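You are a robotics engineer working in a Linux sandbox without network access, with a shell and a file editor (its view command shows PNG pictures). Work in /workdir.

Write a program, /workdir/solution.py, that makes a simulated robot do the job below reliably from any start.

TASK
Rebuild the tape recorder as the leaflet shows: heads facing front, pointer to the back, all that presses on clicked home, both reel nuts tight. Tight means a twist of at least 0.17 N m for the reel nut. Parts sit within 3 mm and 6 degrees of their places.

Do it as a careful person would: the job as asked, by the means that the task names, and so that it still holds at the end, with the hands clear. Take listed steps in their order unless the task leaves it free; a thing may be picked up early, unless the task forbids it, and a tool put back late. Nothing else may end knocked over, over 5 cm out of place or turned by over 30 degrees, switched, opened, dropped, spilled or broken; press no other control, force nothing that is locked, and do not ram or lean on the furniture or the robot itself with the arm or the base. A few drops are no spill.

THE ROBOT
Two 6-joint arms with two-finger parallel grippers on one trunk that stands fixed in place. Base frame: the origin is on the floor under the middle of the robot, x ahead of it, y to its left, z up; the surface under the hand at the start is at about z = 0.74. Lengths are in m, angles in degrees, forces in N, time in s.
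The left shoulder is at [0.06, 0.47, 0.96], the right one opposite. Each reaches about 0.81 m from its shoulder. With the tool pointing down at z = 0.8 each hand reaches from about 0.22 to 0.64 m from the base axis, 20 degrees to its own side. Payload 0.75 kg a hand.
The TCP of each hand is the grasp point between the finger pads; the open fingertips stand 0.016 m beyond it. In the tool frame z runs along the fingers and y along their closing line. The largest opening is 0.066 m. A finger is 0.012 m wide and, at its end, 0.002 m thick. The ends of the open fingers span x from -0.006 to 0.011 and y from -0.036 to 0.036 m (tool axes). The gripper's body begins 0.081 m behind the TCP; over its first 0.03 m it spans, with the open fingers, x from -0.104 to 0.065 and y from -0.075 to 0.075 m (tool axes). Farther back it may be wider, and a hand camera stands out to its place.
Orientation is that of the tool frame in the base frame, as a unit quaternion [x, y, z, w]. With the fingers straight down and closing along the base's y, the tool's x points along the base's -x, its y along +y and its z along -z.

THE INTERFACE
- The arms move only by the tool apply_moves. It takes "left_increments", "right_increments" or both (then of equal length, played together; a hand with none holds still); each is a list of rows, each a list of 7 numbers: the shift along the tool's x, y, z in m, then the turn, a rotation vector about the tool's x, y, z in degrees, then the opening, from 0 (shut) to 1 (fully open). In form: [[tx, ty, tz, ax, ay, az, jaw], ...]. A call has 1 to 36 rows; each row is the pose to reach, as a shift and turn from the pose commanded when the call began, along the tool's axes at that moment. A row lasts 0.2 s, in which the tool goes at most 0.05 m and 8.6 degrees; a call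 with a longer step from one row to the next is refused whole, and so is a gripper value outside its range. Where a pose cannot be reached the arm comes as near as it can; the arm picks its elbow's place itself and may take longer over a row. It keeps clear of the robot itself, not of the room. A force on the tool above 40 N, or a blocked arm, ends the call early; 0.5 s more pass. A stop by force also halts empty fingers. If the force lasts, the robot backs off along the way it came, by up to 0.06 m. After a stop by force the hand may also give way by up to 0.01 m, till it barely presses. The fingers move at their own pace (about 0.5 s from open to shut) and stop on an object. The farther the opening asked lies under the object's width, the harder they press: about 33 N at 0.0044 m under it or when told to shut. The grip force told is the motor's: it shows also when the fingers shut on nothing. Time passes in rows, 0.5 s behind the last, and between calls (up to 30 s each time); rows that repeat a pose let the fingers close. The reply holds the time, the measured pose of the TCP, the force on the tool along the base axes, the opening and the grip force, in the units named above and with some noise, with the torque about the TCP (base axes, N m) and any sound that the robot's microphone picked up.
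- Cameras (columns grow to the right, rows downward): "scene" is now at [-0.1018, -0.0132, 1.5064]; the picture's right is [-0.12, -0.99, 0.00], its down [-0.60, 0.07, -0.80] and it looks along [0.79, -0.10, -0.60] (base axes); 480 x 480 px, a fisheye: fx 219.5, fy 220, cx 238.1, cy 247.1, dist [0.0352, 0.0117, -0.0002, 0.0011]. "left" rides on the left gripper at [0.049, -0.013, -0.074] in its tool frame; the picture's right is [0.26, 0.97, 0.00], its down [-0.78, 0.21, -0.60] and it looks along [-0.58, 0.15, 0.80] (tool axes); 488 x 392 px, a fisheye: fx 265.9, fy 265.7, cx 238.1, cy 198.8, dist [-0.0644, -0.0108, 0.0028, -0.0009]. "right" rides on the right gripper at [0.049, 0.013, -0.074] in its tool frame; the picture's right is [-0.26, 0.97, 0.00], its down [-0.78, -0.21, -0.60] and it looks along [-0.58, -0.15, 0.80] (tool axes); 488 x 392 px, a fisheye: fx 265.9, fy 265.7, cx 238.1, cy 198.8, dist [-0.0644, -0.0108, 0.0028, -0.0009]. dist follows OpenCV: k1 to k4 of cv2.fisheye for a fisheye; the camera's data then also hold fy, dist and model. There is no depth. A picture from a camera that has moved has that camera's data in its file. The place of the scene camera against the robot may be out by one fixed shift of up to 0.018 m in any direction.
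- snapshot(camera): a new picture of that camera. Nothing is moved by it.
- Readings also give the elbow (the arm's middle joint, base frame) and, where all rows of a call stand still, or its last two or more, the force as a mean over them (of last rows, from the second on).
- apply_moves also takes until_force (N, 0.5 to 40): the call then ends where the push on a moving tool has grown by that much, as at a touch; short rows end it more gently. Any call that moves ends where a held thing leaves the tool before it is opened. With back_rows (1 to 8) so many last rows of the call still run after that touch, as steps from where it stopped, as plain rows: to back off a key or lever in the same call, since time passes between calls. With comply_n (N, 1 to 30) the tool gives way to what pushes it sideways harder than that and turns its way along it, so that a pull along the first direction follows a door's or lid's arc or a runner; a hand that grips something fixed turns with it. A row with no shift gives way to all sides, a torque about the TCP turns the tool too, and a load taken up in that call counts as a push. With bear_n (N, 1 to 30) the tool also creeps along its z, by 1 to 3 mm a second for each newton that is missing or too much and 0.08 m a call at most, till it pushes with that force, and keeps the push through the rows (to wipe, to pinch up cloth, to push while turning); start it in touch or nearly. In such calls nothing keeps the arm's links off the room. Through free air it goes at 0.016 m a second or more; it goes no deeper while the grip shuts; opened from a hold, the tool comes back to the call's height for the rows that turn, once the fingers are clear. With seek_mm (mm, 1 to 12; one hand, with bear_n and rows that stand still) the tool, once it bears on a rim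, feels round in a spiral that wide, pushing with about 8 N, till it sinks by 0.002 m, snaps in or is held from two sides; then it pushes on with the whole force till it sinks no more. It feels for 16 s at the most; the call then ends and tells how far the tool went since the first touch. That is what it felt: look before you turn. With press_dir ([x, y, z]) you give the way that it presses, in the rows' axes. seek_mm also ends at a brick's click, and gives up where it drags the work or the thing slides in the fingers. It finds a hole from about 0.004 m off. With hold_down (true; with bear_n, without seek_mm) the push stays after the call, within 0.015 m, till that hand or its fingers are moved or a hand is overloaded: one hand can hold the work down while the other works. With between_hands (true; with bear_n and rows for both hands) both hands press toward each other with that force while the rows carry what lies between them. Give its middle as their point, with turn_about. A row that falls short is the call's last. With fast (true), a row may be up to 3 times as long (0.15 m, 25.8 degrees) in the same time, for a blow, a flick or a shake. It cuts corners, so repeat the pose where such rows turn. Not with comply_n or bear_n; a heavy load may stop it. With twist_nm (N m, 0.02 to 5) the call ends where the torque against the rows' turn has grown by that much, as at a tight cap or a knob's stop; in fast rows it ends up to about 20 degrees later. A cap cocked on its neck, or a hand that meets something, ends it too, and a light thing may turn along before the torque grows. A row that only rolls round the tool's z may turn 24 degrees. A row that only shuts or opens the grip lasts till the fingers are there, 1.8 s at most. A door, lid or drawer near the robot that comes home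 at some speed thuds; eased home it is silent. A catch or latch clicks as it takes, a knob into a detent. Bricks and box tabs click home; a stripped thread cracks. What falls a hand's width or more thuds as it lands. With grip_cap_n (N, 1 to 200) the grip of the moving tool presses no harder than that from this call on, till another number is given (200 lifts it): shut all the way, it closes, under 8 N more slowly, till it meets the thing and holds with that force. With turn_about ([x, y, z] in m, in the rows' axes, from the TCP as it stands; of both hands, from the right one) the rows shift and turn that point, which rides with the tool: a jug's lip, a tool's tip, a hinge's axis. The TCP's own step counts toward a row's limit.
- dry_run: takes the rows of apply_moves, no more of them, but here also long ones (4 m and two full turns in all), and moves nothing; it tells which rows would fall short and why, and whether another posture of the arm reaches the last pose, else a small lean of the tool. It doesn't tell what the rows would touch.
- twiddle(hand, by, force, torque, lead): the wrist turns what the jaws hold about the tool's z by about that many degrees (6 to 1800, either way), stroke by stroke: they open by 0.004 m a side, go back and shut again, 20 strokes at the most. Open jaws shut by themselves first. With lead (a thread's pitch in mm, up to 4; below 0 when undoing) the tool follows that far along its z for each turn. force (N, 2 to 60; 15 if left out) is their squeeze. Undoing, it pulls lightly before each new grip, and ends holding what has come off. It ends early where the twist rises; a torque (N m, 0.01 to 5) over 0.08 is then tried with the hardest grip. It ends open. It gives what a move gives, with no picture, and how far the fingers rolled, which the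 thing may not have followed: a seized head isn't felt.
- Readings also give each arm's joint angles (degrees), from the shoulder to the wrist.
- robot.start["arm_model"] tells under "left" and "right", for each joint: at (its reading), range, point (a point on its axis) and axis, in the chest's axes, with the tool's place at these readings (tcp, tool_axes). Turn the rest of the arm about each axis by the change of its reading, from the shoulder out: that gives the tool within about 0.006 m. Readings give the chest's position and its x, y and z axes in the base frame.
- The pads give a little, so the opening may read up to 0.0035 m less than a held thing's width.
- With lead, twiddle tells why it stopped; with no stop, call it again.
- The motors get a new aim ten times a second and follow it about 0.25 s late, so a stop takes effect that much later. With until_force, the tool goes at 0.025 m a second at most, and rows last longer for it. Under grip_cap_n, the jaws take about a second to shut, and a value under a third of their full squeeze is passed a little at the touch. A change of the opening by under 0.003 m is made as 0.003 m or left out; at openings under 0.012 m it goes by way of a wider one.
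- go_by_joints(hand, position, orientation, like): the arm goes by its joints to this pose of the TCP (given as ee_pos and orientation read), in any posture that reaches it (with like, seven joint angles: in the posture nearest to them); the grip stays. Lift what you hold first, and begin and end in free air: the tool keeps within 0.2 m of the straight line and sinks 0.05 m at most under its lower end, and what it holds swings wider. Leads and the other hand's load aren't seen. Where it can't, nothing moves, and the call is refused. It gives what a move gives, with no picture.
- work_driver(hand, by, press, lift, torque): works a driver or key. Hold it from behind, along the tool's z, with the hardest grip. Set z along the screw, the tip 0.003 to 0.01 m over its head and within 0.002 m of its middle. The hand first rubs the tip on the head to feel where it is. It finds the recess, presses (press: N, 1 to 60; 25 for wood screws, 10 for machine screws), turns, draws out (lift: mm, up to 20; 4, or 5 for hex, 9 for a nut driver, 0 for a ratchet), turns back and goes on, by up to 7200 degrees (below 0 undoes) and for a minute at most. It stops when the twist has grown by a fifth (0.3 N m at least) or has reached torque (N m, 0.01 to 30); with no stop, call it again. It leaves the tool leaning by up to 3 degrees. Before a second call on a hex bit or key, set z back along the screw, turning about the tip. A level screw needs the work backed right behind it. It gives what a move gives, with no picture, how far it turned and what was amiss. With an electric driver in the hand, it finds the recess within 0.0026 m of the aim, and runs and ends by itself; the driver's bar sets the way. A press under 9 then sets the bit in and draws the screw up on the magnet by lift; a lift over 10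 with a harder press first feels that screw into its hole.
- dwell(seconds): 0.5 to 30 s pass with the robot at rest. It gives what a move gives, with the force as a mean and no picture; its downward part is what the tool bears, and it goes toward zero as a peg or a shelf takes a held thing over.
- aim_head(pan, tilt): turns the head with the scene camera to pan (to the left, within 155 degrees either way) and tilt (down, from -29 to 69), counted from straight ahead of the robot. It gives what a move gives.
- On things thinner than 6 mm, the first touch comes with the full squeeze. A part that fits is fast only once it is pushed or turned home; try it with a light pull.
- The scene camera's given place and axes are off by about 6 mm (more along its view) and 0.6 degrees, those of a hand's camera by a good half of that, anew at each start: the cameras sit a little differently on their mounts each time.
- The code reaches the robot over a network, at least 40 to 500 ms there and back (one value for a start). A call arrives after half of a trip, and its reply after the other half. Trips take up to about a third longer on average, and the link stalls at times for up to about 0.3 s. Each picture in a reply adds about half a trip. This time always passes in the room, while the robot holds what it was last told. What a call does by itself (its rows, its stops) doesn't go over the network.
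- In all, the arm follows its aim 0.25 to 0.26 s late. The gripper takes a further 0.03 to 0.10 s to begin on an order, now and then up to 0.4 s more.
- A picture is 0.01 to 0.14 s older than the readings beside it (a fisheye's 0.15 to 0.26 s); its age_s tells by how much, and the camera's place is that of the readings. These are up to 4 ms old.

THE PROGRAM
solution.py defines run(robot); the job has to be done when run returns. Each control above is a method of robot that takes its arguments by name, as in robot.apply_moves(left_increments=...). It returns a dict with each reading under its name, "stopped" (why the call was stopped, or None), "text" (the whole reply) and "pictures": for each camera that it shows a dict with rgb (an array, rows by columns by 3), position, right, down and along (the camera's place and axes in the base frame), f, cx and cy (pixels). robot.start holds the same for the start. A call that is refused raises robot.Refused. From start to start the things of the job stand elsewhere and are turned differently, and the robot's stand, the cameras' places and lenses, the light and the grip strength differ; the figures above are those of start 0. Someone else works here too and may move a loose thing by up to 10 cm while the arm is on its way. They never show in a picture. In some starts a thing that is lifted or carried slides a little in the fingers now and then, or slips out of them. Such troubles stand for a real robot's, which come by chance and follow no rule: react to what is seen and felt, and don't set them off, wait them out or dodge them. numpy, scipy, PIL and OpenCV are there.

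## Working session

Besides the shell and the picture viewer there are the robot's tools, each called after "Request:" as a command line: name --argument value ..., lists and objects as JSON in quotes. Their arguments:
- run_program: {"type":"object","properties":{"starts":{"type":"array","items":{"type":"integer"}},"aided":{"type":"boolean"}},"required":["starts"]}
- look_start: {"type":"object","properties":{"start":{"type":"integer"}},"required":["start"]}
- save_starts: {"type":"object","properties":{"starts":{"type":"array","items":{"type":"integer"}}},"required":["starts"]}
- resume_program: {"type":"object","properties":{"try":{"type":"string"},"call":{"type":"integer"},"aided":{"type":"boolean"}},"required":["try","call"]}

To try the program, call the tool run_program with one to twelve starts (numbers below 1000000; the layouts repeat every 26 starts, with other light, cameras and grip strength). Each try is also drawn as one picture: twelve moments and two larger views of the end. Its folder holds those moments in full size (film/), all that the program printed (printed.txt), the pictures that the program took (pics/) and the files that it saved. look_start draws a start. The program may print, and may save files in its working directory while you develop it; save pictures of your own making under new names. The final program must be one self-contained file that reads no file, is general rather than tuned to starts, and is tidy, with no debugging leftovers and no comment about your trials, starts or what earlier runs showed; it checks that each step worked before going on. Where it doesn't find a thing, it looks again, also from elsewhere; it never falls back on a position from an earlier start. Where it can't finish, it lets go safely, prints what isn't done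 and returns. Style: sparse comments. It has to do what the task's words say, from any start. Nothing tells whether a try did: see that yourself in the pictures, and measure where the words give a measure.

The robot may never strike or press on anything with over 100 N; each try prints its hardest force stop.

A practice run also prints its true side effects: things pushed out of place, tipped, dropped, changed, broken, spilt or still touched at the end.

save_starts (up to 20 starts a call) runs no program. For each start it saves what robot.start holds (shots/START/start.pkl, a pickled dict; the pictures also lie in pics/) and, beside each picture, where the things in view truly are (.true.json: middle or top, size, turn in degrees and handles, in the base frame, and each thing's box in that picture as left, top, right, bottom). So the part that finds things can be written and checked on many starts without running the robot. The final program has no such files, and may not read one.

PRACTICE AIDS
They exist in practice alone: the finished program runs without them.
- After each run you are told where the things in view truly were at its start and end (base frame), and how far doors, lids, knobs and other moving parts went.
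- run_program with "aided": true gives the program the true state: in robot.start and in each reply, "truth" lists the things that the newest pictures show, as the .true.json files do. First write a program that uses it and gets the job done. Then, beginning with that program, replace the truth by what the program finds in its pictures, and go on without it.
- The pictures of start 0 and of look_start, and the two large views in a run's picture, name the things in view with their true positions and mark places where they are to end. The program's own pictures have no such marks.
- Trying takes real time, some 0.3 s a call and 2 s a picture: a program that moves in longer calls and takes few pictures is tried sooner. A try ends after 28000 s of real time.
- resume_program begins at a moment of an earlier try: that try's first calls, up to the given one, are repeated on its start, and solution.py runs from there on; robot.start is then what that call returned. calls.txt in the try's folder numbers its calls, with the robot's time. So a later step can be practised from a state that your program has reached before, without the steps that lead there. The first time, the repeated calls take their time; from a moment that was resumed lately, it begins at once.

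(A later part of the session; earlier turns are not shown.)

```bash
cd /workdir && cat src/head.py src/grips.py src/cell.py
```

```text
"""Rebuild the tape recorder in the order of its leaflet.

The hand cameras are matched to a model of the bench, which also calibrates the soft arms as they work. Each part is
found by its colours and edges, picked (turned over or passed to the other hand where needed), felt onto its post and
checked by its click or by sight. The nuts are screwed down stroke by stroke until they resist.
"""


# ---------------------------------------------------------------- choosing grips

# Where the fingers can take each kind: heading (degrees), middle and width (mm).
HOLDS = {
    **dict.fromkeys(HEADS, [(a, (-1.2, 0, 10.5), 15.4) for a in (0, 180)] + [(a, (-3, 0, 10.5), 18.2) for a in (90, 270)]),
    'cover': [(a, (0, 0, 7.5), 37.4) for a in (90, 270)], 'pinch roller': [(0, (0, 0, 7), 26)],
    'guide roller': [(0, (0, 0, 7), 19.5)], 'cap': [(0, (0, 0, 6), 14.7)], 'knob': [(0, (0, 0, 9.5), 22)],
    'platform': [(0, (0, 0, 6.5), 52.2)], 'nut': [(0, (0, 0, 9), 24.4)],
    **{kind: [(a + b, (*ring(0, 0, 2.5, 0, 1, a * DEG)[0, :2], 6), width) for a in (0, 120, 240) for b in (0, 180)]
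       for kind, width in zip(REELS, (56, 43.8))}}
ROUND = [kind for kind in HOLDS if len(HOLDS[kind]) == 1]
PICK_GAP, DROP_GAP = 0.011, 0.007
REGRIP_COST = 2.0


def spins(n, first=0.0):
    return np.array([pose(R=about_z(first + 2 * np.pi * i / n)) for i in range(n)])


def grips_of(kind, cramped):
    """Tool poses in the part's frame, the widths that they hold and their cost; off-centre ones too if cramped."""
    holds = [(about_z(a * DEG), middle, width, 0) for a, middle, width in HOLDS[kind]]
    if RADII[kind] < 0.025:
        low, high = POINTS[kind][:, 2].min() / MM, POINTS[kind][:, 2].max() / MM
        holds.append((turn(X * np.pi / 2), (0, 0, (low + high) / 2), high - low, 1.0))
    offsets = [(0, 0, 0)] + cramped * [(x, 0, z) for x, z in ((0, 3), (3.5, 0), (-3.5, 0), (3.5, 3), (-3.5, 3))]
    if kind == 'cover' and cramped:
        # Fingers that lean across it keep clear of the deck, but may tip it over.
        holds = [(R @ turn(X * a * DEG), (0, y, 7.8), width, (a / 6) ** 2 + abs(y) / 25)
                 for R, _, width, _ in holds for a in (0, 6, -6, 11, -11) for y in (0, 35, -35)]
        offsets = offsets[:1]
    leans = [facing(0, a * DEG) for a in range(-180, 180, 5)]
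    table = [(pose(np.array(middle) * MM - R @ L @ (PAD + np.array(d) * MM), R @ L), width * MM, cost + 0.25 * np.linalg.norm(d))
             for R, middle, width, cost in holds for d in offsets for L in leans]
    return [np.array(column) for column in zip(*table)]


def outline_of(kind, grip):
    """Points along the edges of a held part, in the tool's frame."""
    ends = np.vstack([s.points[s.ends] for s in BULKS[kind]])
    points = ends[:, 0] + (ends[:, 1] - ends[:, 0]) * np.linspace(0, 1, 9)[:, None, None]
    return apply(inv(grip), points.reshape(-1, 3))


def handling(arm, frames, grips, widths, relief, slack):
    """The cost of holding a part at each of these poses by each grip."""
    upward = frames[:, None, 2:3, :3] @ grips[:, :3, :3]
    i, j = np.nonzero((upward[..., 0, 2] < -0.15) & (np.abs(upward[..., 0, 1]) < 0.65))
    tools = frames[i] @ grips[j]
    cost = posture_cost(arm, tools) + (np.arccos(-tools[:, 2, 2].clip(-1, 1)) / (45 * DEG)) ** 2 + 8 * tools[:, 2, 1] ** 2
    cost += 1.5 * (1 + tools[:, 2, :3] @ arm.gaze) ** 2
    for width in np.unique(widths):
        live = np.isfinite(cost) & (widths[j] == width)
        cost[live] += room_cost(relief, tools[live], min(width + slack, JAW))
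    table = np.full(upward.shape[:2], np.inf)
    table[i, j] = cost
    return table


def free_spots(kind, relief, between):
    """Level places where a part can be put down; `between` is the y that both arms reach equally."""
    grid = np.stack(np.meshgrid(np.arange(-0.17, 0.125, 0.01), np.arange(-0.36, 0.365, 0.01), [0]), -1).reshape(-1, 3)
    around = grid[:, None] + np.vstack([ring(0, 0, r, 0, 24) for r in np.linspace(0, min(RADII[kind], 0.027) + 0.012, 8)])
    heights = relief.height(around, 1)
    grid[:, 2] = heights.max(1)
    grid = grid[np.ptp(heights, axis=1) < 0.0002]
    wishes = [(-0.155, between + d, 0) for d in (0, 0.07, -0.07)]
    wishes += [(x, s * y, 0) for x, y in ((-0.13, 0.22), (-0.02, 0.21), (-0.12, 0.32)) for s in (1, -1)]
    if kind in HEADS:
        wishes += [(x, y, DECK * MM) for x, y in ((-0.09, 0.06), (-0.09, -0.045), (0.005, 0.118), (0.005, -0.118))]
    if kind == 'cover':
        wishes += [(x, y, DECK * MM) for x, y in ((0, 0), (0.01, 0.02), (0.01, -0.02))]
    spots = []
    for wish in wishes:
        level = grid[np.abs(grid[:, 2] - wish[2]) < 0.0002]
        if len(level):
            spots.append(level[np.linalg.norm(level - wish, axis=1).argmin()])
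    return np.unique(spots, axis=0)


def has_room(kind, frame, relief):
    """Whether a large part, put on a free spot, lies flat with nothing else under it."""
    if RADII[kind] < 0.03:
        return True
    rim = outline_of(kind, np.eye(4))[::3]
    sole = np.vstack([rim * [k, k, 0] for k in (0.3, 0.55, 0.8, 1.08)])
    return abs(frame[2, 2]) > 0.9 and np.ptp(relief.height(apply(frame, sole), 1)) < 0.0002


def layovers(kind, spots, relief):
    """Poses in which a part can be left, as groups of equivalent frames."""
    if kind in HEADS:
        ways = [[S[:3, :3] @ turn(X * a * DEG)] for a in (90, -90, 180) for S in spins(24)]
    elif kind not in ROUND:
        ways = [[S[:3, :3]] for S in spins(24)]
    else:
        ways = [spins(24)[:, :3, :3]]
        ways += [S[:3, :3] @ about_y(np.pi / 2) @ spins(4)[:, :3, :3] for S in spins(12)]
        ways += [ways[0] @ about_y(np.pi)] * (kind not in SYMMETRIC)
    groups = [[resting(kind, R, p[2] / MM, p, Z) for R in way] for p in spots for way in ways]
    groups = [g for g in groups if has_room(kind, g[0], relief)]
    return np.array([T for g in groups for T in g]).reshape(-1, 4, 4), np.cumsum([0] + [len(g) for g in groups])[:-1]


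def unoriented(kind, frames):
    """The knob has to stand before its pointer can be read."""
    return (kind == 'knob') & (frames[..., 2, 2] < 0.99)


def best_stroke(arms, frame, relief, whim):
    """The arm, the first grip and the angle of a long and easy clockwise turn of the nut at this frame."""
    grips, widths, extra = grips_of('nut', False)
    steep = (extra == 0) & (grips[:, 2, 2] < -0.5)
    grips, turns, strokes = grips[steep], spins(36)[::-1], []
    for arm in arms:
        cost = handling(arm, frame @ turns, grips, widths[steep], relief, 0.008) + whim((1, len(grips)))
        q = np.nan_to_num(arm.joints((frame @ turns)[:, None] @ grips))
        worst, onward = cost, np.where(np.abs(q - np.roll(q, 1, 0)).max(2) < 30 * DEG, cost, np.inf)
        for n in range(1, 13):
            worst = np.maximum(worst, np.roll(onward, -n, 0))
            i, g = np.unravel_index(worst.argmin(), worst.shape)
            strokes.append((np.log(n) - 0.35 * worst[i, g], arm, turns[i] @ grips[g], n * 10 * DEG))
    merit, *stroke = max(strokes, key=lambda s: s[0])
    if not np.isfinite(merit):
        raise Trouble('no hand can turn the nut')
    print('   stroke', stroke[0].name, describe(frame @ stroke[1]), 'span', stroke[2] / DEG, 'merit %.2f' % merit)  #D
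    return stroke


def plan_move(arms, part, seats, relief, between, whim, cramped=False):
    """The next pick and place toward one of the seats: arm, grasp, release, width, and whether it ends seated."""
    kind, T = part.kind, part.T
    grips, widths, extra = grips_of(kind, cramped)
    turns = spins(24, np.arctan2(T[2, 1], T[2, 0])) if kind in ROUND else spins(1)
    here = T @ turns
    ends = turns if kind == 'knob' else spins(1 if kind in HEADS else 2 if kind == 'cover' else 24)
    there = np.concatenate([seat @ ends for seat in seats])
    start = np.array([handling(arm, here, grips, widths, relief, DROP_GAP if cramped else PICK_GAP) for arm in arms]) + extra
    start += whim((2, 1, len(grips)))
    used = (extra < 0.8) | np.isfinite(start).any((0, 1))
    grips, widths, extra, start = grips[used], widths[used], extra[used], start[..., used]
    goal = np.array([handling(arm, there, grips, widths, relief, DROP_GAP) for arm in arms]) + 2 * extra
    if kind == 'nut':
        # It gets its first turn before it is let go.
        goal = np.maximum(goal, np.roll(goal.reshape(-1, len(ends), len(grips)), 2, 1).reshape(goal.shape))
    goal += whim((2, 1, len(grips))) + 1.5 * (1 + grips[:, 2, 2])
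    direct = start + (goal if kind == 'knob' else goal.min(1, keepdims=True))
    a, k, g = np.unravel_index(direct.argmin(), direct.shape)
    cost = np.inf if unoriented(kind, T) else direct.min()
    move = arms[a], here[k] @ grips[g], there[k if kind == 'knob' else goal[a, :, g].argmin()] @ grips[g], widths[g], True
    if cost > REGRIP_COST + goal.min() + start.min():
        frames, first = layovers(kind, free_spots(kind, relief, between), relief)
        if len(first):
            each = np.array([handling(arm, frames, grips, widths, relief, PICK_GAP) for arm in arms])
            rest = np.minimum.reduceat(each, first, axis=1) + whim((1, len(first), 1))
            onward = goal.min(1, keepdims=True) + np.where(unoriented(kind, frames[first]), np.inf, 0)[:, None]
            for _ in range(3):
                value = REGRIP_COST + (rest + onward + extra).min((0, 2))
                onward = np.minimum(onward, (rest + value[:, None]).min(1, keepdims=True))
            total = start.min(1)[:, None] + rest + value[:, None]
            if total.min() < cost:
                cost = total.min()
                a, n, g = np.unravel_index(total.argmin(), total.shape)
                frame = frames[first[n] + each[a, first[n]:np.r_[first, len(frames)][n + 1], g].argmin()]
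                move = arms[a], here[start[a, :, g].argmin()] @ grips[g], frame @ grips[g], widths[g], False
    if np.isfinite(cost):
        print('   plan %s cost %.1f %s %s w %.0f' % (kind, cost, move[0].name, 'SEAT' if move[4] else 'rest', move[3] / MM), describe(move[1]), '->', describe(move[2]), 'cramped' * cramped)  #D
        roomy = np.isfinite(room_cost(relief, move[1][None], min(move[3] + PICK_GAP, JAW))[0])
        return (*move, PICK_GAP if roomy else DROP_GAP)
    if cramped:
        raise Trouble('no hand can take the %s to its place' % kind)
    return plan_move(arms, part, seats, relief, between, whim, True)


# The head cover, held by one end, reaches down behind the deck where the fingers do not.
RAKE_GRIPS = np.array([pose(np.array([0, -53, 7.5]) * MM - R @ PAD, R)
                       for R in (facing(np.sign(a) * np.pi / 2, a * DEG) for a in (-45, -40, 45, 50))])
RAKE_END = np.array([(x, 62, z) for x in (-18.7, 18.7) for z in (15, 0)]) * MM
RAKE_WIDTH = HOLDS['cover'][0][2] * MM
HARD_GRASP = 9.0


def grasp_cost(arms, kind, T, relief, cramped=False):
    grips, widths, extra = grips_of(kind, cramped)
    frames = T @ spins(24, np.arctan2(T[2, 1], T[2, 0])) if kind in ROUND else T[None]
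    return min((handling(arm, frames, grips, widths, relief, DROP_GAP if cramped else PICK_GAP) + extra).min() for arm in arms)


def stranded(arms, part, relief):
    """Whether a part lies so far behind the deck that the fingers can hardly get at it, or not after a slight push."""
    p = part.middle
    pushed = shifted(part.T, [0.003, -0.005 * np.sign(p[1]), 0])
    return p[0] > BACK * MM and abs(p[1]) < 0.26 and grasp_cost(arms, part.kind, pushed, relief, True) > HARD_GRASP


def best_raking(arm, grip, part, goal, relief):
    """The cost and the cover's poses of a stroke that draws a part to the nearest edge and along it to y = goal."""
    edge, floor = (MAT[1], TABLE) if part.middle[0] > (MAT[1] + 4) * MM else (BACK, 0)
    outline, best = outline_of('cover', grip), (np.inf, None)
    for heading, lean, roll in product(range(45, 81, 5), range(0, 21, 5), (0, 8)):
        out = about_z(-arm.side * heading * DEG)[:, 0]
        R = facing(-arm.side * heading * DEG, lean * DEG) @ turn(-arm.side * roll * DEG * X) @ np.eye(3)[[2, 0, 1]]
        corners = RAKE_END @ R.T
        inmost = (edge + 4) * MM - corners[:, 0].min()
        first = part.middle + out * (RADII[part.kind] + 0.012) - corners[::2].mean(0)
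        first[0], first[2] = max(first[0], inmost), (floor + 3.5) * MM - corners[:, 2].min()
        length = arm.side * (goal - first[1] - corners[::2, 1].mean()) - RADII[part.kind]
        ahead = np.arange(0, max(length, 0.02) + 0.01, 0.01)
        frames = np.array([pose([max(first[0] - d * out[0] / abs(out[1]), inmost), first[1] + arm.side * d, first[2]], R) for d in ahead])
        cost = posture_cost(arm, frames @ grip).max() + ((90 - heading) / 30) ** 2 + (lean / 20) ** 2 + (roll / 11) ** 2
        if cost < best[0] and relief.room(frames @ grip, outline, 0).min() > 0.002:
            best = min(best, (cost + room_cost(relief, frames @ grip, RAKE_WIDTH).max(), frames), key=lambda b: b[0])
    return best


def rake_goal(arms, part, side, relief):
    """The nearest y on this side where the part would be easy to take, and what taking it there would cost."""
    places = [np.array([MAT[1] * MM + RADII[part.kind], side * y, 0]) for y in max(0.18, side * part.middle[1] + 0.04) + np.arange(5) * 0.02]
    costs = [grasp_cost(arms, part.kind, resting(part.kind, np.eye(3), TABLE, p, Z), relief)
             + 15 * abs(p[1] - part.middle[1]) for p in places]
    return places[np.argmin(costs)][1] + side * 0.01, min(costs)


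# ---------------------------------------------------------------- looking and moving about

HAND_POINTS = np.vstack([both_sides(TIP_POINTS, JAW), both_sides(SHANK_POINTS, JAW), BODY_POINTS])
FACINGS = np.array([facing(h * DEG, a * DEG) for h in range(-180, 180, 15) for a in (-45, -35, -25, -12, 0, 12, 25, 35, 45)])
TOUR = [np.array([x, y * side, 0]) * MM for side in (1, -1) for x, y in (
    (-170, 0), (-180, 150), (-180, 290), (-170, 420), (-40, 400), (110, 380), (130, 230), (165, 70), (-20, 230))]
NOOKS = [np.array(p) * MM for p in ((-50, 70, DECK), (-50, -70, DECK), (50, 70, DECK), (50, -70, DECK),
                                    (160, 110, 0), (160, -110, 0), (0, 500, 0), (0, -500, 0))]
TRUNK = [box(-200, 185, -700, 700, 700, 850, BLACK)]
HOLDERS = [np.array([*p, 16]) * MM for p in STANDS + SLOTS]
PATIENCE = 3600


def touching(point, tips):
    """Tool poses of all facings that have the tool's points `tips` at a point."""
    tools = np.tile(np.eye(4), (len(FACINGS), 1, 1))
    tools[:, :3, :3] = FACINGS
    tools[:, :3, 3] = point - (FACINGS @ np.asarray(tips)[..., None])[..., 0]
    return tools


def raised(tools, height):
    return tools + pose(Z * height) - np.eye(4)


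class Cell:
    """The two arms and what is known about the bench."""

    def __init__(self, robot):
        bench = find_bench(View(robot.start['pictures']['scene']))
        self.arms, self.between = [Arm(robot, name, bench) for name in ('left', 'right')], -bench[1, 3]
        self.backdrop = [([box(195, 400, -220, 220, TABLE, 320, WHITE, trust=0)], np.eye(4))]
        self.loose, self.fitted = [], []
        self.wanted = [kind for kind, seats, _, _ in STEPS for _ in seats]
        self.last_seen, self.letdowns, self.blind_spots = {}, [], []
        for arm in self.arms:
            view = View(robot.start['pictures'][arm.name])
            arm.find_mount(view)
            locate(arm, arm.placed(view))

    def fixtures(self, but=None):
        return self.backdrop + [(BULKS[part.kind], part.T) for part in self.fitted if part is not but]

    def things(self, but=None):
        return self.fixtures(but) + [(SHAPES[part.kind], part.T) for part in self.loose if part is not but]

    def relief(self, but=None):
        return Relief([(BENCH, np.eye(4)), (TRUNK, self.arms[0].base)] + self.things(but))

    def move(self, arm, goal, hold=None):
        relief = self.relief(hold and hold.part)
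        outline, step, jaw = (np.vstack([HAND_POINTS, hold.outline]), 0.025, 0.0) if hold else (HAND_POINTS, 0.035, 1.0)
        for _ in range(2):
            if arm.follow(route(arm, goal, relief, outline, step), jaw):
                tell(arm, 'travel miss %s' % (gap(goal, arm.tool) / U6))  #D
                return
            tell(arm, 'TRAVEL CUT %s' % (gap(goal, arm.tool) / U6))  #D
            if arm.reply['stopped']:
                raise Trouble('the %s hand was stopped on its way' % arm.name)
        if arm.miss(goal) > 0.012:
            raise Trouble('the %s hand does not get to its goal' % arm.name)

    def park(self, arm):
        if not arm.parked:
            self.move(arm, arm.base @ pose([0.33, arm.side * 0.45, 0.98], facing(0)))
            arm.parked = True

    def travel(self, arm, goal, hold=None):
        for other in self.arms:
            if other is not arm:
                self.park(other)
        arm.parked = False
        self.move(arm, goal, hold)

    def look(self, arm, hold=None):
        """A picture from the hand's camera, located on the bench."""
        view = arm.picture()
        bare = list(view.riders)
        if hold:
            view.riders.append((BULKS[hold.part.kind], inv(hold.grip @ arm.mount)))
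        before = view.T  #D
        landmarks = [(LANDMARKS[part.kind], part.T) for part in self.fitted if part.kind in LANDMARKS]
        view.support = locate(arm, view, landmarks, self.things(hold and hold.part))
        view.riders = bare
        noted_view(self, arm, view, before, hold)  #D
        return view

    def look_at(self, p, distance, taken=(), axis=None):
        """A view of a point that differs from those taken, along the axis if one is given; None if there is none."""
        relief, options = self.relief(), []
        for arm in self.arms:
            gaze = unit(PAD + X * 0.008 - arm.mount[:3, 3])
            tools, rays = touching(p, arm.mount[:3, 3] + gaze * distance), FACINGS @ gaze
            cost = posture_cost(arm, tools) + room_cost(relief, raised(tools, -0.01), JAW) + 0.5 * arm.parked
            cost += (np.arccos(-rays[:, 2]) / (20 * DEG) - 1.1) ** 2 if axis is None else (np.abs(rays @ axis) / 0.12 - 6) ** 2
            cost += 0.3 * np.nan_to_num(np.abs(arm.joints(tools) - arm.q)).max(1)
            cost += 0.5 * unit(rays * [1, 1, 0]) @ unit(p * [1, 0.6, 0])
            cost += 10 * (cast(p + Z * 0.02, -rays, [(BENCH, np.eye(4))] + self.backdrop)[3] >= 0)
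            for view in taken:
                cost += 3 * np.exp(-((rays - unit(p - view.T[:3, 3])) ** 2).sum(1) / 0.2)
            for eye in self.blind_spots[-6:]:
                cost += 2 * np.exp(-((p - rays * distance - eye) ** 2).sum(1) / 0.04 ** 2)
            options.append((cost.min(), arm, tools[cost.argmin()]))
        cost, arm, tool = min(options, key=lambda o: o[0])
        if not np.isfinite(cost):
            return None
        try:
            self.travel(arm, tool)
        except Trouble as trouble:
            print('Looking from elsewhere: %s.' % trouble)
        view = self.look(arm)
        if view.support:
            return view
        self.blind_spots.append(view.T[:3, 3])
        return None

    def views(self, points, distance, taken=(), axis=None):
        views = []
        for p in points:
            near = [v for v in [*taken, *views] if angle(p - v.T[:3, 3], v.T[:3, 2]) < 25 * DEG]
            views += filter(None, [self.look_at(p, distance, near, axis)])
        return views

    def strikes(self, p):
        """How often taking a part from this place has failed."""
        return sum(np.linalg.norm(p - q) < 0.015 for q in self.letdowns)

    def take_stock(self, views, hints=(), reach=np.inf):
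        """Bring the list of loose parts up to date with these views, within reach of the first hint."""
        sights = [Sight(view, self.fixtures()) for view in views]

        def gone(part):
            p = part.middle
            near = [s for s in best_sights(sights, p) if s.shows(p, RADII[part.kind]) > 0.8 and s.pixel(p) < 1.1]
            return near and max(s.worth(part.kind, part.T) for s in near) < 0.15 * part.evidence

        def admits(p):
            near = np.isinf(reach) or np.linalg.norm(p - hints[0]) < reach
            return near and self.strikes(p) < 3 and not any(within(part, p, 0.014) for part in self.fitted)

        kept = [part for part in self.loose if not gone(part)]
        self.last_seen.update({part.kind: part.middle for part in self.loose if part not in kept})
        found = find_parts(sights, self.wanted, kept, hints, admits)
        tell_stock(self, kept, found)  #D
        self.loose = sort_out(kept + found, self.wanted)

    def survey(self):
        views = [view for view in [self.look_at(p, 0.24) for p in TOUR] if view]
        if not views:
            raise Lost('the bench is not in sight')
        self.backdrop = [(LEAFLET, find_leaflet(views))]
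        self.take_stock(views, HOLDERS)

    def inspect(self, part):
        """Find a part anew in close views; in more of them if it could be taken for something else."""
        p, views, here, end_on = part.middle, [], [part], False
        self.last_seen[part.kind] = p
        for _ in range(3):
            views += self.views([p] * 2, 0.165, views, part.T[:3, 2] if end_on else None)
            if views:
                self.loose = [other for other in self.loose if other not in here]
                self.take_stock(views, [p], 0.13)
                here = [other for other in self.loose if np.linalg.norm(other.middle - p) < 0.015]
            if not here or end_on:
                break
            # Only a look at its ends tells which way a cap lies.
            part = here[0]
            end_on = part.kind == 'cap' and abs(part.T[2, 2]) < 0.5
            if not end_on and (part.lead > CLEAR_LEAD or len(views) > 2):
                break
        self.letdowns += [] if here else [p]
        for other in here:
            other.inspected = True

    def has(self, kind):
        return any(part.kind == kind for part in self.loose)

    def search(self, kind):
        """Look for a missing kind, first where it was last seen."""
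        last = self.last_seen.get(kind, NOOKS[4])
        points = [last] * 2 + sorted(TOUR + NOOKS, key=lambda p: np.linalg.norm(p - last))
        taken = []
        for i in range(0, 2 * len(points), 2):
            if i == len(points):
                self.letdowns.clear()
            taken += self.views((2 * points)[i:i + 2], 0.22, taken)
            self.take_stock(taken[-3:], HOLDERS * (kind in HEADS + REELS))
            if self.has(kind):
                return
        raise Lost('the %s is nowhere to be seen' % kind)

    def choose(self, kind):
        """A loose part of this kind whose place is well known."""
        for _ in range(14):
            if max(arm.reply['t'] for arm in self.arms) > PATIENCE:
                raise Lost('the job has taken too long')
            self.loose = [part for part in self.loose if self.strikes(part.middle) < 3]
            if not self.has(kind):
                self.search(kind)
            part = min((p for p in self.loose if p.kind == kind), key=lambda p: (self.strikes(p.middle), not p.inspected, p.tilt))
            if part.inspected:
                return part
            self.inspect(part)
        raise Lost('the %s cannot be made out' % kind)
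```

```bash
cd /workdir && sed -n 1,290p src/work.py
```

```text
# ---------------------------------------------------------------- picking and fitting

SEEN = 0.42
SUNK, SHORT = 3.4 * MM, 6 * MM


def spin_play(kind):
    """How far a part may be turned from where it is thought to be; no play where a turn cannot be seen."""
    return 0.02 if kind in ROUND and kind != 'knob' else 3


class Hold:
    """A part in a hand; `grip` is the tool's pose in the part's frame."""

    def __init__(self, arm, part, grip):
        self.arm, self.part, self.grip = arm, part, grip

    @property
    def T(self):
        return self.arm.tool @ inv(self.grip)

    @property
    def outline(self):
        return outline_of(self.part.kind, self.grip)

    def tool(self, frame, height=0.0, offset=(0, 0)):
        """The tool pose that has the part over a frame."""
        return shifted(frame, [*offset, height]) @ self.grip

    def offset(self, frame):
        return self.T[:3, 3] - frame[:3, 3]

    def refit(self, view, others):
        """See how the part sits in the fingers; it may have slid."""
        play = np.linalg.inv(spring((1.5, 0.2, 1.5), (0.5, 1.2, 0.7), self.arm.tool[:3, :3]))
        axis, lever = self.arm.tool[:3, 1], apply(self.T, MIDDLES[self.part.kind]) - apply(self.arm.tool, PAD)
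        swing = np.r_[np.cross(axis, lever), axis] * np.linalg.norm(lever) / 0.012 * DEG
        play += np.outer(swing, swing)
        if self.part.kind == 'knob':
            play[3:, 3:] += np.outer(self.T[:3, 2], self.T[:3, 2]) * (2.5 * DEG) ** 2
        T, share = track(view, self.part.kind, self.T, np.linalg.inv(play), others)
        tell_refit(self, [(share, T)])  #D
        if share > SEEN:
            self.grip = inv(T) @ self.arm.tool


class Feel:
    """Where a part will drop onto its post, judged by where it has landed: lower on the chamfer round its hole."""

    places = np.stack(np.meshgrid(*[np.linspace(-4, 4, 33)] * 2), -1).reshape(-1, 2) * MM
    chamfers, levels = np.array([0.8, 1.4, 2.0, 2.7, 3.4])[:, None] * MM, np.linspace(-6, 6, 41) * MM

    def __init__(self):
        self.landings, self.weights = np.zeros((0, 3)), np.zeros(0)

    def add(self, landing):
        self.landings, self.weights = np.vstack([self.landings, landing]), np.r_[self.weights, 1]

    def age(self, shift):
        """A new picture has moved the map; what was felt before it counts less."""
        self.landings, self.weights = self.landings + shift, self.weights * 0.6

    def judge(self):
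        """The best place to try next, and the level of the post's top."""
        def prior(d, spread):
            return -3 * np.log1p((d / spread) ** 2 / 4)
        odds = prior(np.linalg.norm(self.places, axis=1), 1.0 * MM) + prior(self.levels, 1.2 * MM)[:, None, None] + 0 * self.chamfers
        for landing, weight in zip(self.landings, self.weights):
            r = np.linalg.norm(self.places - landing[:2], axis=1)
            miss = landing[2] - self.levels[:, None, None] + 0.9 * np.maximum(self.chamfers - r, 0)
            odds += weight * np.log((np.exp(-0.5 * (miss / (0.35 * MM)) ** 2) + 0.03) * (1 - 0.9 * np.exp(-0.5 * (r / (0.5 * MM)) ** 2)))
        belief = np.exp(odds - odds.max())
        chance = ndimage.gaussian_filter(belief.sum((0, 1)).reshape(33, 33), 2.5, mode='constant')
        return self.places[chance.argmax()], np.average(self.levels, weights=belief.sum((1, 2)))


class Fitter(Cell):
    """Takes the parts to their seats."""

    def __init__(self, robot):
        super().__init__(robot)
        self.hold, self.dice = None, np.random.default_rng(0)

    def whim(self, troubles):
        """Random costs, so that a plan that has failed is not simply made again."""
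        return lambda shape: self.dice.random(shape) * 0.4 * troubles

    def surroundings(self, part):
        return [(BENCH, np.eye(4))] + self.things(part)

    def check_hold(self):
        """Look at the part in the fingers; gives how far that has moved the hand's known place."""
        hold, before = self.hold, self.hold.arm.tool
        hold.refit(self.look(hold.arm, hold), self.surroundings(hold.part))
        return apply(hold.arm.tool, PAD) - apply(before, PAD)

    def reach_round(self, arm, grasp, opening):
        """Lower the fingers round a part."""
        above = shifted(grasp, Z * 0.018)
        arm.go(above, jaw=min(opening / JAW, 1), rest=2)
        arm.settle(above, 0.0012, 2)
        arm.go(grasp, 0.008, free=False)
        if arm.miss(grasp) < 0.006:
            arm.settle(grasp, 0.0015, 2, free=False)
            arm.settle(grasp, 0.0025, 2, free=False)

    def take(self, arm, grasp, width, kind):
        tell(arm, 'at the grasp %s' % (gap(grasp, arm.tool)[:3] / MM))  #D
        if arm.miss(grasp) > 0.0045:
            raise Trouble('the fingers did not get round the %s' % kind)
        arm.grip(0)
        if not -0.005 < arm.opening - width < 0.003:
            tell(arm, 'shut')  #D
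            raise Trouble('the fingers did not get hold of the %s' % kind)

    def pick(self, part, arm, grasp, width, slack):
        grip, part.inspected = inv(part.T) @ grasp, False
        self.travel(arm, shifted(grasp, Z * 0.035))
        play, spin = 0.02 if part.level else 1.0, spin_play(part.kind) if abs(part.T[2, 2]) > 0.9 else 3
        T, share = track(self.look(arm), part.kind, part.T, spring((1.5, 1.5, 0.2 + 0.3 * play), (play, play, spin)), self.surroundings(part))
        tell_part('sighted %.2f %s' % (share, gap(part.T, T) / U6), part.kind, T)  #D
        # A shiny part shows few edges; one that has been found here again is taken to be there.
        if share < (SEEN - 0.12 if self.strikes(part.middle) else SEEN):
            raise Trouble('the %s is not where it was' % part.kind)
        part.put(T)
        grasp = T @ grip
        self.reach_round(arm, grasp, width + slack)
        self.take(arm, grasp, width, part.kind)
        arm.width = arm.opening
        d = gap(pose(PAD), inv(grasp) @ arm.tool @ pose(PAD)) * [1, 0, 1, 0, 1, 0]
        self.hold = Hold(arm, part, grip @ nudged(pose(PAD), d) @ pose(-PAD))
        arm.go(shifted(arm.tool, Z * 0.016), 0.006, free=False, rest=0)
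        self.rise(arm, 0.016)
        self.check_hold()

    def rise(self, arm, height, **options):
        path = arm.line(shifted(arm.tool, Z * height), 0.01)
        path = path[path[:, 2] > JOINT_LOW[2] - 2 * DEG]
        if len(path):
            arm.follow(path, **options)

    def withdraw(self, arm):
        """Open the fingers a little and draw them straight up."""
        arm.follow([arm.q], free=False)
        if arm.jaw == 0:
            arm.grip(arm.opening + DROP_GAP)
        arm.go(shifted(arm.tool, Z * 0.02), 0.007, free=False, rest=0)
        self.rise(arm, 0.015)

    def let_go(self):
        hold, self.hold = self.hold, None
        hold.part.put(hold.T)
        hold.arm.width = 0.0
        self.withdraw(hold.arm)

    def set_down(self, frame):
        hold, arm = self.hold, self.hold.arm
        self.travel(arm, hold.tool(frame, 0.02), hold)
        self.check_hold()
        arm.settle(hold.tool(frame, 0.007), 0.0015, 3)
        for depth in (0.001, 0.003):
            if hold.offset(frame)[2] > 0.001:
                arm.go(hold.tool(frame, -depth), 0.004, free=False, rest=2)
        tell(arm, 'set down %s' % (hold.offset(frame) / MM))  #D
        if np.linalg.norm(hold.offset(frame)) > 0.007:
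            raise Trouble('the %s does not come down on the bench' % hold.part.kind)
        self.let_go()

    def dip(self, top, aim, level):
        """Lower the held part onto the top of its post at one place; gives where it lands."""
        hold, arm = self.hold, self.hold.arm
        high, low = max(level, 0) + 0.003, min(level, 0) - 0.0055
        way = [(high, hold.offset(top)[:2]), (high, aim)] + [(z, aim) for z in high + (low - high) * np.array([0.06, 0.24, 0.47, 0.7, 1])]
        arm.follow(arm.through([hold.tool(top, z, p) for z, p in way]), free=False)
        tell(arm, 'peck %s aim %s level %.1f landed %s' % (hold.part.kind, aim / MM, level / MM, hold.offset(top) / MM))  #D
        return hold.offset(top)

    def peck(self, top, feel, wobble):
        """Dip the part here and there, turned a little this way and that, until it sinks onto its post."""
        hold, lag = self.hold, np.zeros(2)
        for _ in range(9):
            (aim, level), turned = feel.judge(), top @ pose(R=about_z(self.dice.normal() * wobble))
            landed = self.dip(turned, aim - lag, level)
            if -SUNK < landed[2] - level < -0.0014:
                hold.arm.go(hold.tool(turned, level - 0.008, landed[:2]), 0.003, push=-Z * 4, free=False)
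                landed = hold.offset(top)
                tell(hold.arm, '  deeper %s' % (landed / MM))  #D
            if landed[2] < level - SUNK:
                return True
            feel.add(landed)
            lag += 0.3 * (landed[:2] - aim)
        return False

    def push(self, arm, goal, forces):
        """Push down ever harder until something clicks or the hand slides off."""
        for force in forces:
            astray = np.linalg.norm(gap(goal, arm.tool)[:2]) > 0.004
            if arm.clicked or astray or not arm.go(goal, push=-Z * force, free=False, rest=2):
                break
            tell(arm, 'push %d %s' % (force, gap(goal, arm.tool)[:3] / MM))  #D

    def sink(self, frame, entry, clicks, feel):
        """Take a part that has found its post down to its seat; tells whether it is far enough on to be let go."""
        hold, arm = self.hold, self.hold.arm
        axis, level = hold.offset(frame)[:2], feel.judge()[1]
        arm.go(hold.tool(frame, min(level, 0) - 0.001, axis), 0.005, free=False)
        tell(arm, 'down %s' % (hold.offset(frame) / MM))  #D
        keyed_out = hold.part.kind == 'knob' and hold.offset(frame)[2] - level > 0.0035
        if clicks and not keyed_out:
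            self.push(arm, hold.tool(frame, min(level, 0) - 0.002, axis), (8, 13, 18))
        for _ in range(6 * (entry > 0.02)):
            height = hold.offset(frame)[2]
            if not 0.0025 < height - level < entry - 0.006:
                break
            aside = axis + self.dice.normal(size=2) * 0.0008
            way = [(height + 0.002, axis), (height + 0.002, aside)] + [(z, aside) for z in np.linspace(height, max(height - 0.008, -0.003), 3)]
            arm.follow(arm.through([hold.tool(frame, z, p) for z, p in way]), free=False)
            tell(arm, 'wiggle %s' % (hold.offset(frame) / MM))  #D
        if arm.clicked:
            return True
        if clicks:
            feel.age(self.check_hold())
            level = feel.judge()[1]
        feel.add(hold.offset(frame) - Z * entry)
        if hold.offset(frame)[2] - level > min(entry - SUNK, max(0.003, entry - 0.01)):
            return False
        if entry < SHORT:
            self.check_hold()
            tell(arm, 'seen %s' % (hold.offset(frame) / MM))  #D
        return entry > SHORT or np.linalg.norm(hold.offset(frame)[:2]) < 0.0026

    def engage(self, frame, entry, clicks):
        """Bring the held part from above its post down onto it."""
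        hold, arm, feel, top = self.hold, self.hold.arm, Feel(), shifted(frame, Z * entry)
        for attempt in range(4):
            feel.age(self.check_hold())
            tell_part('over', hold.part.kind, hold.T)  #D
            arm.settle(hold.tool(top, 0.004), 0.001, 3)
            sunk = False
            if entry < SHORT:
                # So short a drop can only be told from the level of the top, felt beside the hole.
                landed = self.dip(top, 0.004 * arm.tool[:2, 1], 0.0)
                sunk = landed[2] < -SUNK
                if not sunk:
                    feel.add(landed)
            if (sunk or self.peck(top, feel, attempt * 0.0005 / RADII[hold.part.kind])) and self.sink(frame, entry, clicks, feel):
                return
            arm.go(hold.tool(top, 0.008, hold.offset(top)[:2]), 0.005, free=False)
            if hold.offset(top)[2] < -0.002:
                tell(arm, 'CAUGHT %s' % (hold.offset(top) / MM))  #D
                return
            arm.settle(hold.tool(top, 0.012), 0.001, 3)
        raise Trouble('the %s does not go onto its post' % hold.part.kind)

    def start_thread(self, frame):
        """Give the nut a first turn, so that it stays on when the fingers open."""
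        hold, arm = self.hold, self.hold.arm
        tools = np.array([hold.tool(frame @ pose(R=about_z(-a * DEG)), -0.001, hold.offset(frame)[:2]) for a in range(6, 31, 6)])
        tools = tools[:np.cumprod(arm.reaches(tools, 2 * DEG)).sum()]
        if len(tools):
            arm.follow(arm.through(tools), free=False, push=-Z * 2)
        tell(arm, 'started %d %s' % (len(tools), hold.offset(frame) / MM))  #D

    def thumb(self, part, forces, opening=0.0):
        """Press a part down with the fingertips; gives the arm that did it."""
        top = apply(part.T, MIDDLES[part.kind] * [1, 1, 2])
        tips = [4.3 * MM, 0, 0.016] - np.outer(np.sign(FACINGS[:, 2, 0].round(2)) * 4.9 * MM, X)
        tools, relief = touching(top, tips), self.relief()
        lean = (np.arccos(-tools[:, 2, 2].clip(-1, 1)) / (35 * DEG)) ** 2
        cost = np.array([posture_cost(arm, tools) + room_cost(relief, raised(tools, 0.001), opening) + lean + 0.5 * arm.parked
                         + 0.3 * np.nan_to_num(np.abs(arm.joints(tools) - arm.q)).max(1) for arm in self.arms])
        if not np.isfinite(cost.min()):
            raise Trouble('no hand can press on the %s' % part.kind)
        a, k = np.unravel_index(cost.argmin(), cost.shape)
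        arm, tool = self.arms[a], tools[k]
        self.travel(arm, shifted(tool, Z * 0.025))
        self.look(arm)
        arm.clicked = False
        arm.go(shifted(tool, Z * 0.02), jaw=opening / JAW, rest=3)
        arm.settle(shifted(tool, Z * 0.005), 0.001, 3)
        self.push(arm, tool, forces)
        arm.follow([arm.q], free=False)
        self.rise(arm, 0.03, free=False)
        return arm

    def height_on(self, arm, part, frame, entry):
        """How high above its seat a part is seen on its post."""
        arm.grip(JAW)
```

```bash
cd /workdir && sed -n 290,540p src/work.py; cat src/main.py
```

```text
        arm.grip(JAW)
        view, taken = self.look(arm), []
        for _ in range(4):
            if view:
                play = spring((1.2, 1.2, 1.2), (0.6, 0.6, spin_play(part.kind)))
                fits = [track(view, part.kind, shifted(frame, Z * h), play, self.surroundings(part)) for h in np.arange(0, entry - 0.002, 0.006)]
                shares = [share - 0.02 * bool(i) - (np.linalg.norm(gap(frame, T)[:2]) > 0.003) for i, (T, share) in enumerate(fits)]
                tell_part('on post %s %s' % (np.array(shares) * 100, gap(frame, fits[np.argmax(shares)][0]) / U6), part.kind, fits[np.argmax(shares)][0])  #D
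                if max(shares) > SEEN:
                    return gap(frame, fits[np.argmax(shares)][0])[2]
                taken.append(view)
            view = self.look_at(frame[:3, 3], 0.165, taken)
        raise Trouble('the %s is not on its post' % part.kind)

    def mount(self, frame, entry, clicks):
        """Put the held part on its seat and make sure that it is home."""
        hold, arm, part = self.hold, self.hold.arm, self.hold.part
        self.travel(arm, hold.tool(frame, entry + 0.012), hold)
        arm.clicked = False
        try:
            self.engage(frame, entry, clicks)
            if part.kind == 'nut':
                self.start_thread(frame)
        except Slip as slip:
            print('Looking where it went: %s.' % slip)
        self.let_go()
        for presses in range(3):
            if clicks and arm.clicked:
                if part.kind in HEADS and not presses:
                    # A head may click while it still leans.
                    part.put(frame)
                    with suppress(*MISHAPS):
                        self.thumb(part, (6, 17))
                break
            height = self.height_on(arm, part, frame, entry)
            part.put(shifted(frame, Z * height))
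            if height < 0.003 and (presses == 2 or not clicks):
                break
            if presses == 2:
                part.inspected = True
                raise Trouble('the %s does not go home' % part.kind)
            arm = self.thumb(part, (6, 14, 20, 25)) if clicks else self.thumb(part, (6,), min(RADII[part.kind], 0.024))
        part.put(frame)
        after_mount(self, arm, part)  #D

    def put_aside(self):
        """Leave the held part on a free spot, the way up that it is held or was found."""
        hold = self.hold
        kind, relief = hold.part.kind, self.relief(hold.part)
        ways = [(S @ T)[:3, :3] for T in (hold.T, hold.part.T) for S in spins(24)]
        spots = [p for p in free_spots(kind, relief, self.between) if p[2] < 0.001]
        frames = [resting(kind, R, p[2] / MM, p, Z) for p in spots for R in ways]
        frames = np.array([frame for frame in frames if has_room(kind, frame, relief)]).reshape(-1, 4, 4)
        cost = handling(hold.arm, raised(frames, 0.002), hold.grip[None], np.array([hold.arm.opening]), relief, DROP_GAP)[:, 0]
        if not np.isfinite(cost).any():
            raise Trouble('there is no place for the %s' % kind)
        self.set_down(frames[(cost - frames[:, 2, 2] + self.whim(2)(cost.shape)).argmin()])

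    def recover(self):
        """Get the hands empty and off the work."""
        for _ in range(3):
            if self.hold and self.hold.arm.width:
                with suppress(*MISHAPS):
                    self.put_aside()
        if self.hold:
            hold, self.hold = self.hold, None
            relief = self.relief(hold.part)
            if hold.arm.width:
                with suppress(*MISHAPS):
                    hold.arm.go(shifted(hold.arm.tool, -Z * relief.room(hold.arm.tool, hold.outline, 0)), 0.005, free=False)
            hold.arm.width = 0.0
            hold.part.put(pose([*hold.T[:2, 3], relief.height(hold.T[:3, 3], 0)]))
        relief = self.relief()
        for arm in self.arms:
            if arm.jaw == 0 or relief.room(arm.tool, HAND_POINTS, 1) < 0.01:
                with suppress(*MISHAPS):
                    self.withdraw(arm)

    def fit(self, kind, seats, entry, clicks):
        """Bring one part of this kind to one of the seats; gives the part."""
        troubles = 0
        for move in range(16):
            place, whim = None, self.whim(max(troubles, move - 3))
            try:
                part = self.choose(kind)
                place = part.middle
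                arm, grasp, release, width, final, slack = plan_move(self.arms, part, seats, self.relief(), self.between, whim)
                frame = release @ inv(grasp) @ part.T
                self.pick(part, arm, grasp, width, slack)
                place = None
                if final:
                    self.mount(frame, entry * MM, clicks)
                    self.loose.remove(part)
                    self.fitted.append(part)
                    return part
                self.set_down(frame)
            except MISHAPS as trouble:
                print('Trying again: %s.' % trouble)
                troubles += 1
                self.letdowns += [] if place is None else [place]
                self.recover()
        raise Lost('the %s could not be fitted' % kind)

    def rake(self, part, goal):
        """Draw a part along the back of the deck with the cover that is in the hand."""
        hold, arm = self.hold, self.hold.arm
        cost, frames = best_raking(arm, hold.grip, part, goal, self.relief(part))
        print('   rake cost %.1f goal %.0f' % (cost, goal / MM), frames is not None and (describe(frames[0] @ hold.grip), describe(frames[-1] @ hold.grip)))  #D
        if not np.isfinite(cost):
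            raise Trouble('the cover does not reach behind the deck')
        self.travel(arm, hold.tool(frames[0], 0.025), hold)
        self.check_hold()
        arm.settle(hold.tool(frames[0], 0.012), 0.0015, 3)
        arm.go(hold.tool(frames[0], 0.002), 0.005)
        self.loose.remove(part)
        self.last_seen[part.kind] = part.middle
        for leg in np.array_split(frames[1:], int(abs(frames[-1, 1, 3] - frames[0, 1, 3]) / 0.07) + 1):
            self.check_hold()
            tell_part('raking', 'cover', hold.T); tell_part('  target', part.kind, part.T)  #D
            arm.follow(arm.through([hold.tool(frame) for frame in leg]))
            tell(arm, 'leg miss %s' % (gap(leg[-1], hold.T) / U6))  #D
        arm.go(shifted(arm.tool, Z * 0.03 - Y * arm.side * 0.006), 0.008)
        self.put_aside()
        line = np.linspace([0.16, goal, 0], part.middle, 3)
        self.take_stock(self.views(line, 0.2), line[:1])

    def bring_rake(self, part, whim):
        """Rake a part out, or first lay the cover where a suitable hand can take it by one end."""
        cover, relief = self.choose('cover'), self.relief(part)
        frames = np.concatenate([cover.T @ spins(2), layovers('cover', free_spots('cover', relief, self.between), relief)[0]])
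        goals = [rake_goal(self.arms, part, arm.side, relief) for arm in self.arms]
        cost = np.array([handling(arm, frames, RAKE_GRIPS, np.full(len(RAKE_GRIPS), RAKE_WIDTH), relief, PICK_GAP) + after
                         + [best_raking(arm, grip, part, goal, relief)[0] for grip in RAKE_GRIPS]
                         for arm, (goal, after) in zip(self.arms, goals)]) + whim((2, 1, len(RAKE_GRIPS)))
        cost[:, 2:] += 2 * REGRIP_COST
        print('   rake goals', goals, 'cost here', cost[:, :2].min(1).ravel(), 'elsewhere', cost[:, 2:].min(1).ravel())  #D
        if not np.isfinite(cost).any():
            raise Trouble('the %s cannot be raked out' % part.kind)
        a, k, g = np.unravel_index(cost.argmin(), cost.shape)
        if k < 2:
            cover.put(frames[k])
            self.pick(cover, self.arms[a], frames[k] @ RAKE_GRIPS[g], RAKE_WIDTH, PICK_GAP)
            return self.rake(part, goals[a][0])
        seats = frames[cost.min((0, 2)) < cost.min() + 0.7]
        arm, grasp, release, width, _, slack = plan_move(self.arms, cover, seats, self.relief(), self.between, whim)
        frame = release @ inv(grasp) @ cover.T
        self.pick(cover, arm, grasp, width, slack)
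        self.set_down(frame)

    def fetch(self):
        """Get out what lies behind the deck beyond the reach of the fingers, while the cover is still loose."""
        troubles = 0
        for _ in range(16):
            parts = [part for part in self.loose if part.kind != 'cover' and stranded(self.arms, part, self.relief(part))]
            if not parts or troubles > 5:
                return
            part = max(parts, key=lambda p: abs(p.middle[1]))
            print('===== fetch', part.kind, part.middle / MM, part.inspected); DEV.keep(self)  #D
            try:
                if part.inspected:
                    self.bring_rake(part, self.whim(troubles))
                else:
                    self.inspect(part)
            except MISHAPS as trouble:
                print('Trying again: %s.' % trouble)
                troubles += 1
                self.recover()

    def nut_height(self, arm, nut):
        """The height at which a nut is seen, or else believed to be."""
        T, share = track(self.look(arm), 'nut', nut.T, spring((0.7, 0.7, 1.0), (0.5, 0.5, 0.02)), self.surroundings(nut))
        tell_part('nut seen %.2f dz %.1f' % (share, (T[2, 3] - nut.T[2, 3]) / MM), 'nut', T)  #D
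        return (T if share > SEEN else nut.T)[2, 3]

    def screw(self, nut, bottom, troubles):
        """Turn a nut down its thread, stroke by stroke, until it has resisted three times running."""
        arm, grip, span = best_stroke(self.arms, nut.T, self.relief(), self.whim(troubles))
        width = HOLDS['nut'][0][2] * MM

        def tool(turned=0.0, height=0.0):
            return shifted(nut.T, Z * height) @ pose(R=about_z(-turned)) @ grip

        def swing(goal, height=0.0, **options):
            now = -gap(tool(), arm.tool)[5]
            angles = np.linspace(now, goal, int(abs(goal - now) / (7.5 * DEG)) + 2)[1:]
            return arm.follow(arm.through([tool(a, height) for a in angles]), **options)

        self.travel(arm, tool(0, 0.03))
        self.look(arm)
        self.reach_round(arm, tool(), width + 0.009)
        stops, total = 0, 0.0
        for stroke in range(1, int(22 * np.pi / span)):
            arm.settle(tool(), 0.002, 2)
            arm.settle(tool(), 0.003, 3)
            self.take(arm, tool(), width, 'nut')
            down = nut.T[2, 3] < bottom + 0.002
            if down and (stops > 2 or total > 17 * np.pi):
                swing(min(span, 35 * DEG), free=False)
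                tell(arm, 'FIRM %s torque %s' % (gap(tool(), arm.tool) / U6, arm.torque * 100))  #D
                return self.withdraw(arm)
            if stops > 3:
                raise Trouble('the nut binds on its thread')
            swing(span, -0.0005, free=False, twist_nm=0.2)
            stops, turned = (stops + 1) * bool(arm.reply['stopped']), -gap(tool(), arm.tool)[5]
            tell(arm, 'stroke %d turned %.0f off %s torque %s' % (stroke, turned / DEG, gap(tool(turned), arm.tool) / U6, arm.torque * 100))  #D
            total += turned
            arm.grip(width + 0.009)
            swing(0.0)
            height = nut.T[2, 3] - PITCH * turned / (2 * np.pi)
            if stops or stroke % 6 == 0:
                height += 0.5 * (self.nut_height(arm, nut) - height)
            nut.T[2, 3] = np.clip(height, bottom, bottom + THREAD)
        raise Trouble('the nut does not get tight')

    def tighten(self, nut):
        bottom = nut.T[2, 3] - THREAD
        for troubles in range(5):
            try:
                return self.screw(nut, bottom, troubles)
            except MISHAPS as trouble:
                print('Trying again: %s.' % trouble)
                self.recover()
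        raise Lost('a nut could not be tightened')

    def do_step(self, kind, seats, entry, clicks):
        while seats:
            print('=====', kind); DEV.keep(self)  #D
            part = self.fit(kind, seats, entry, clicks)
            seats = [seat for seat in seats if np.linalg.norm(seat[:2, 3] - part.T[:2, 3]) > 0.01]
            if kind == 'nut':
                self.tighten(part)
            self.wanted.remove(kind)
            print('Fitted: %s.' % kind)

    def clear_off(self):
        if self.hold:
            self.recover()
        for arm in 2 * self.arms:
            with suppress(*MISHAPS):
                self.park(arm)


def run(robot):
    fitter = Fitter(robot)
    try:
        fitter.survey()
        fitter.fetch()
        for step in STEPS:
            fitter.do_step(*step)
    except (Lost, *MISHAPS) as reason:
        print('Giving up: %s.' % reason)
    fitter.clear_off()
    print('Not done: %s.' % ', '.join(fitter.wanted) if fitter.wanted else 'The recorder is rebuilt.')
```

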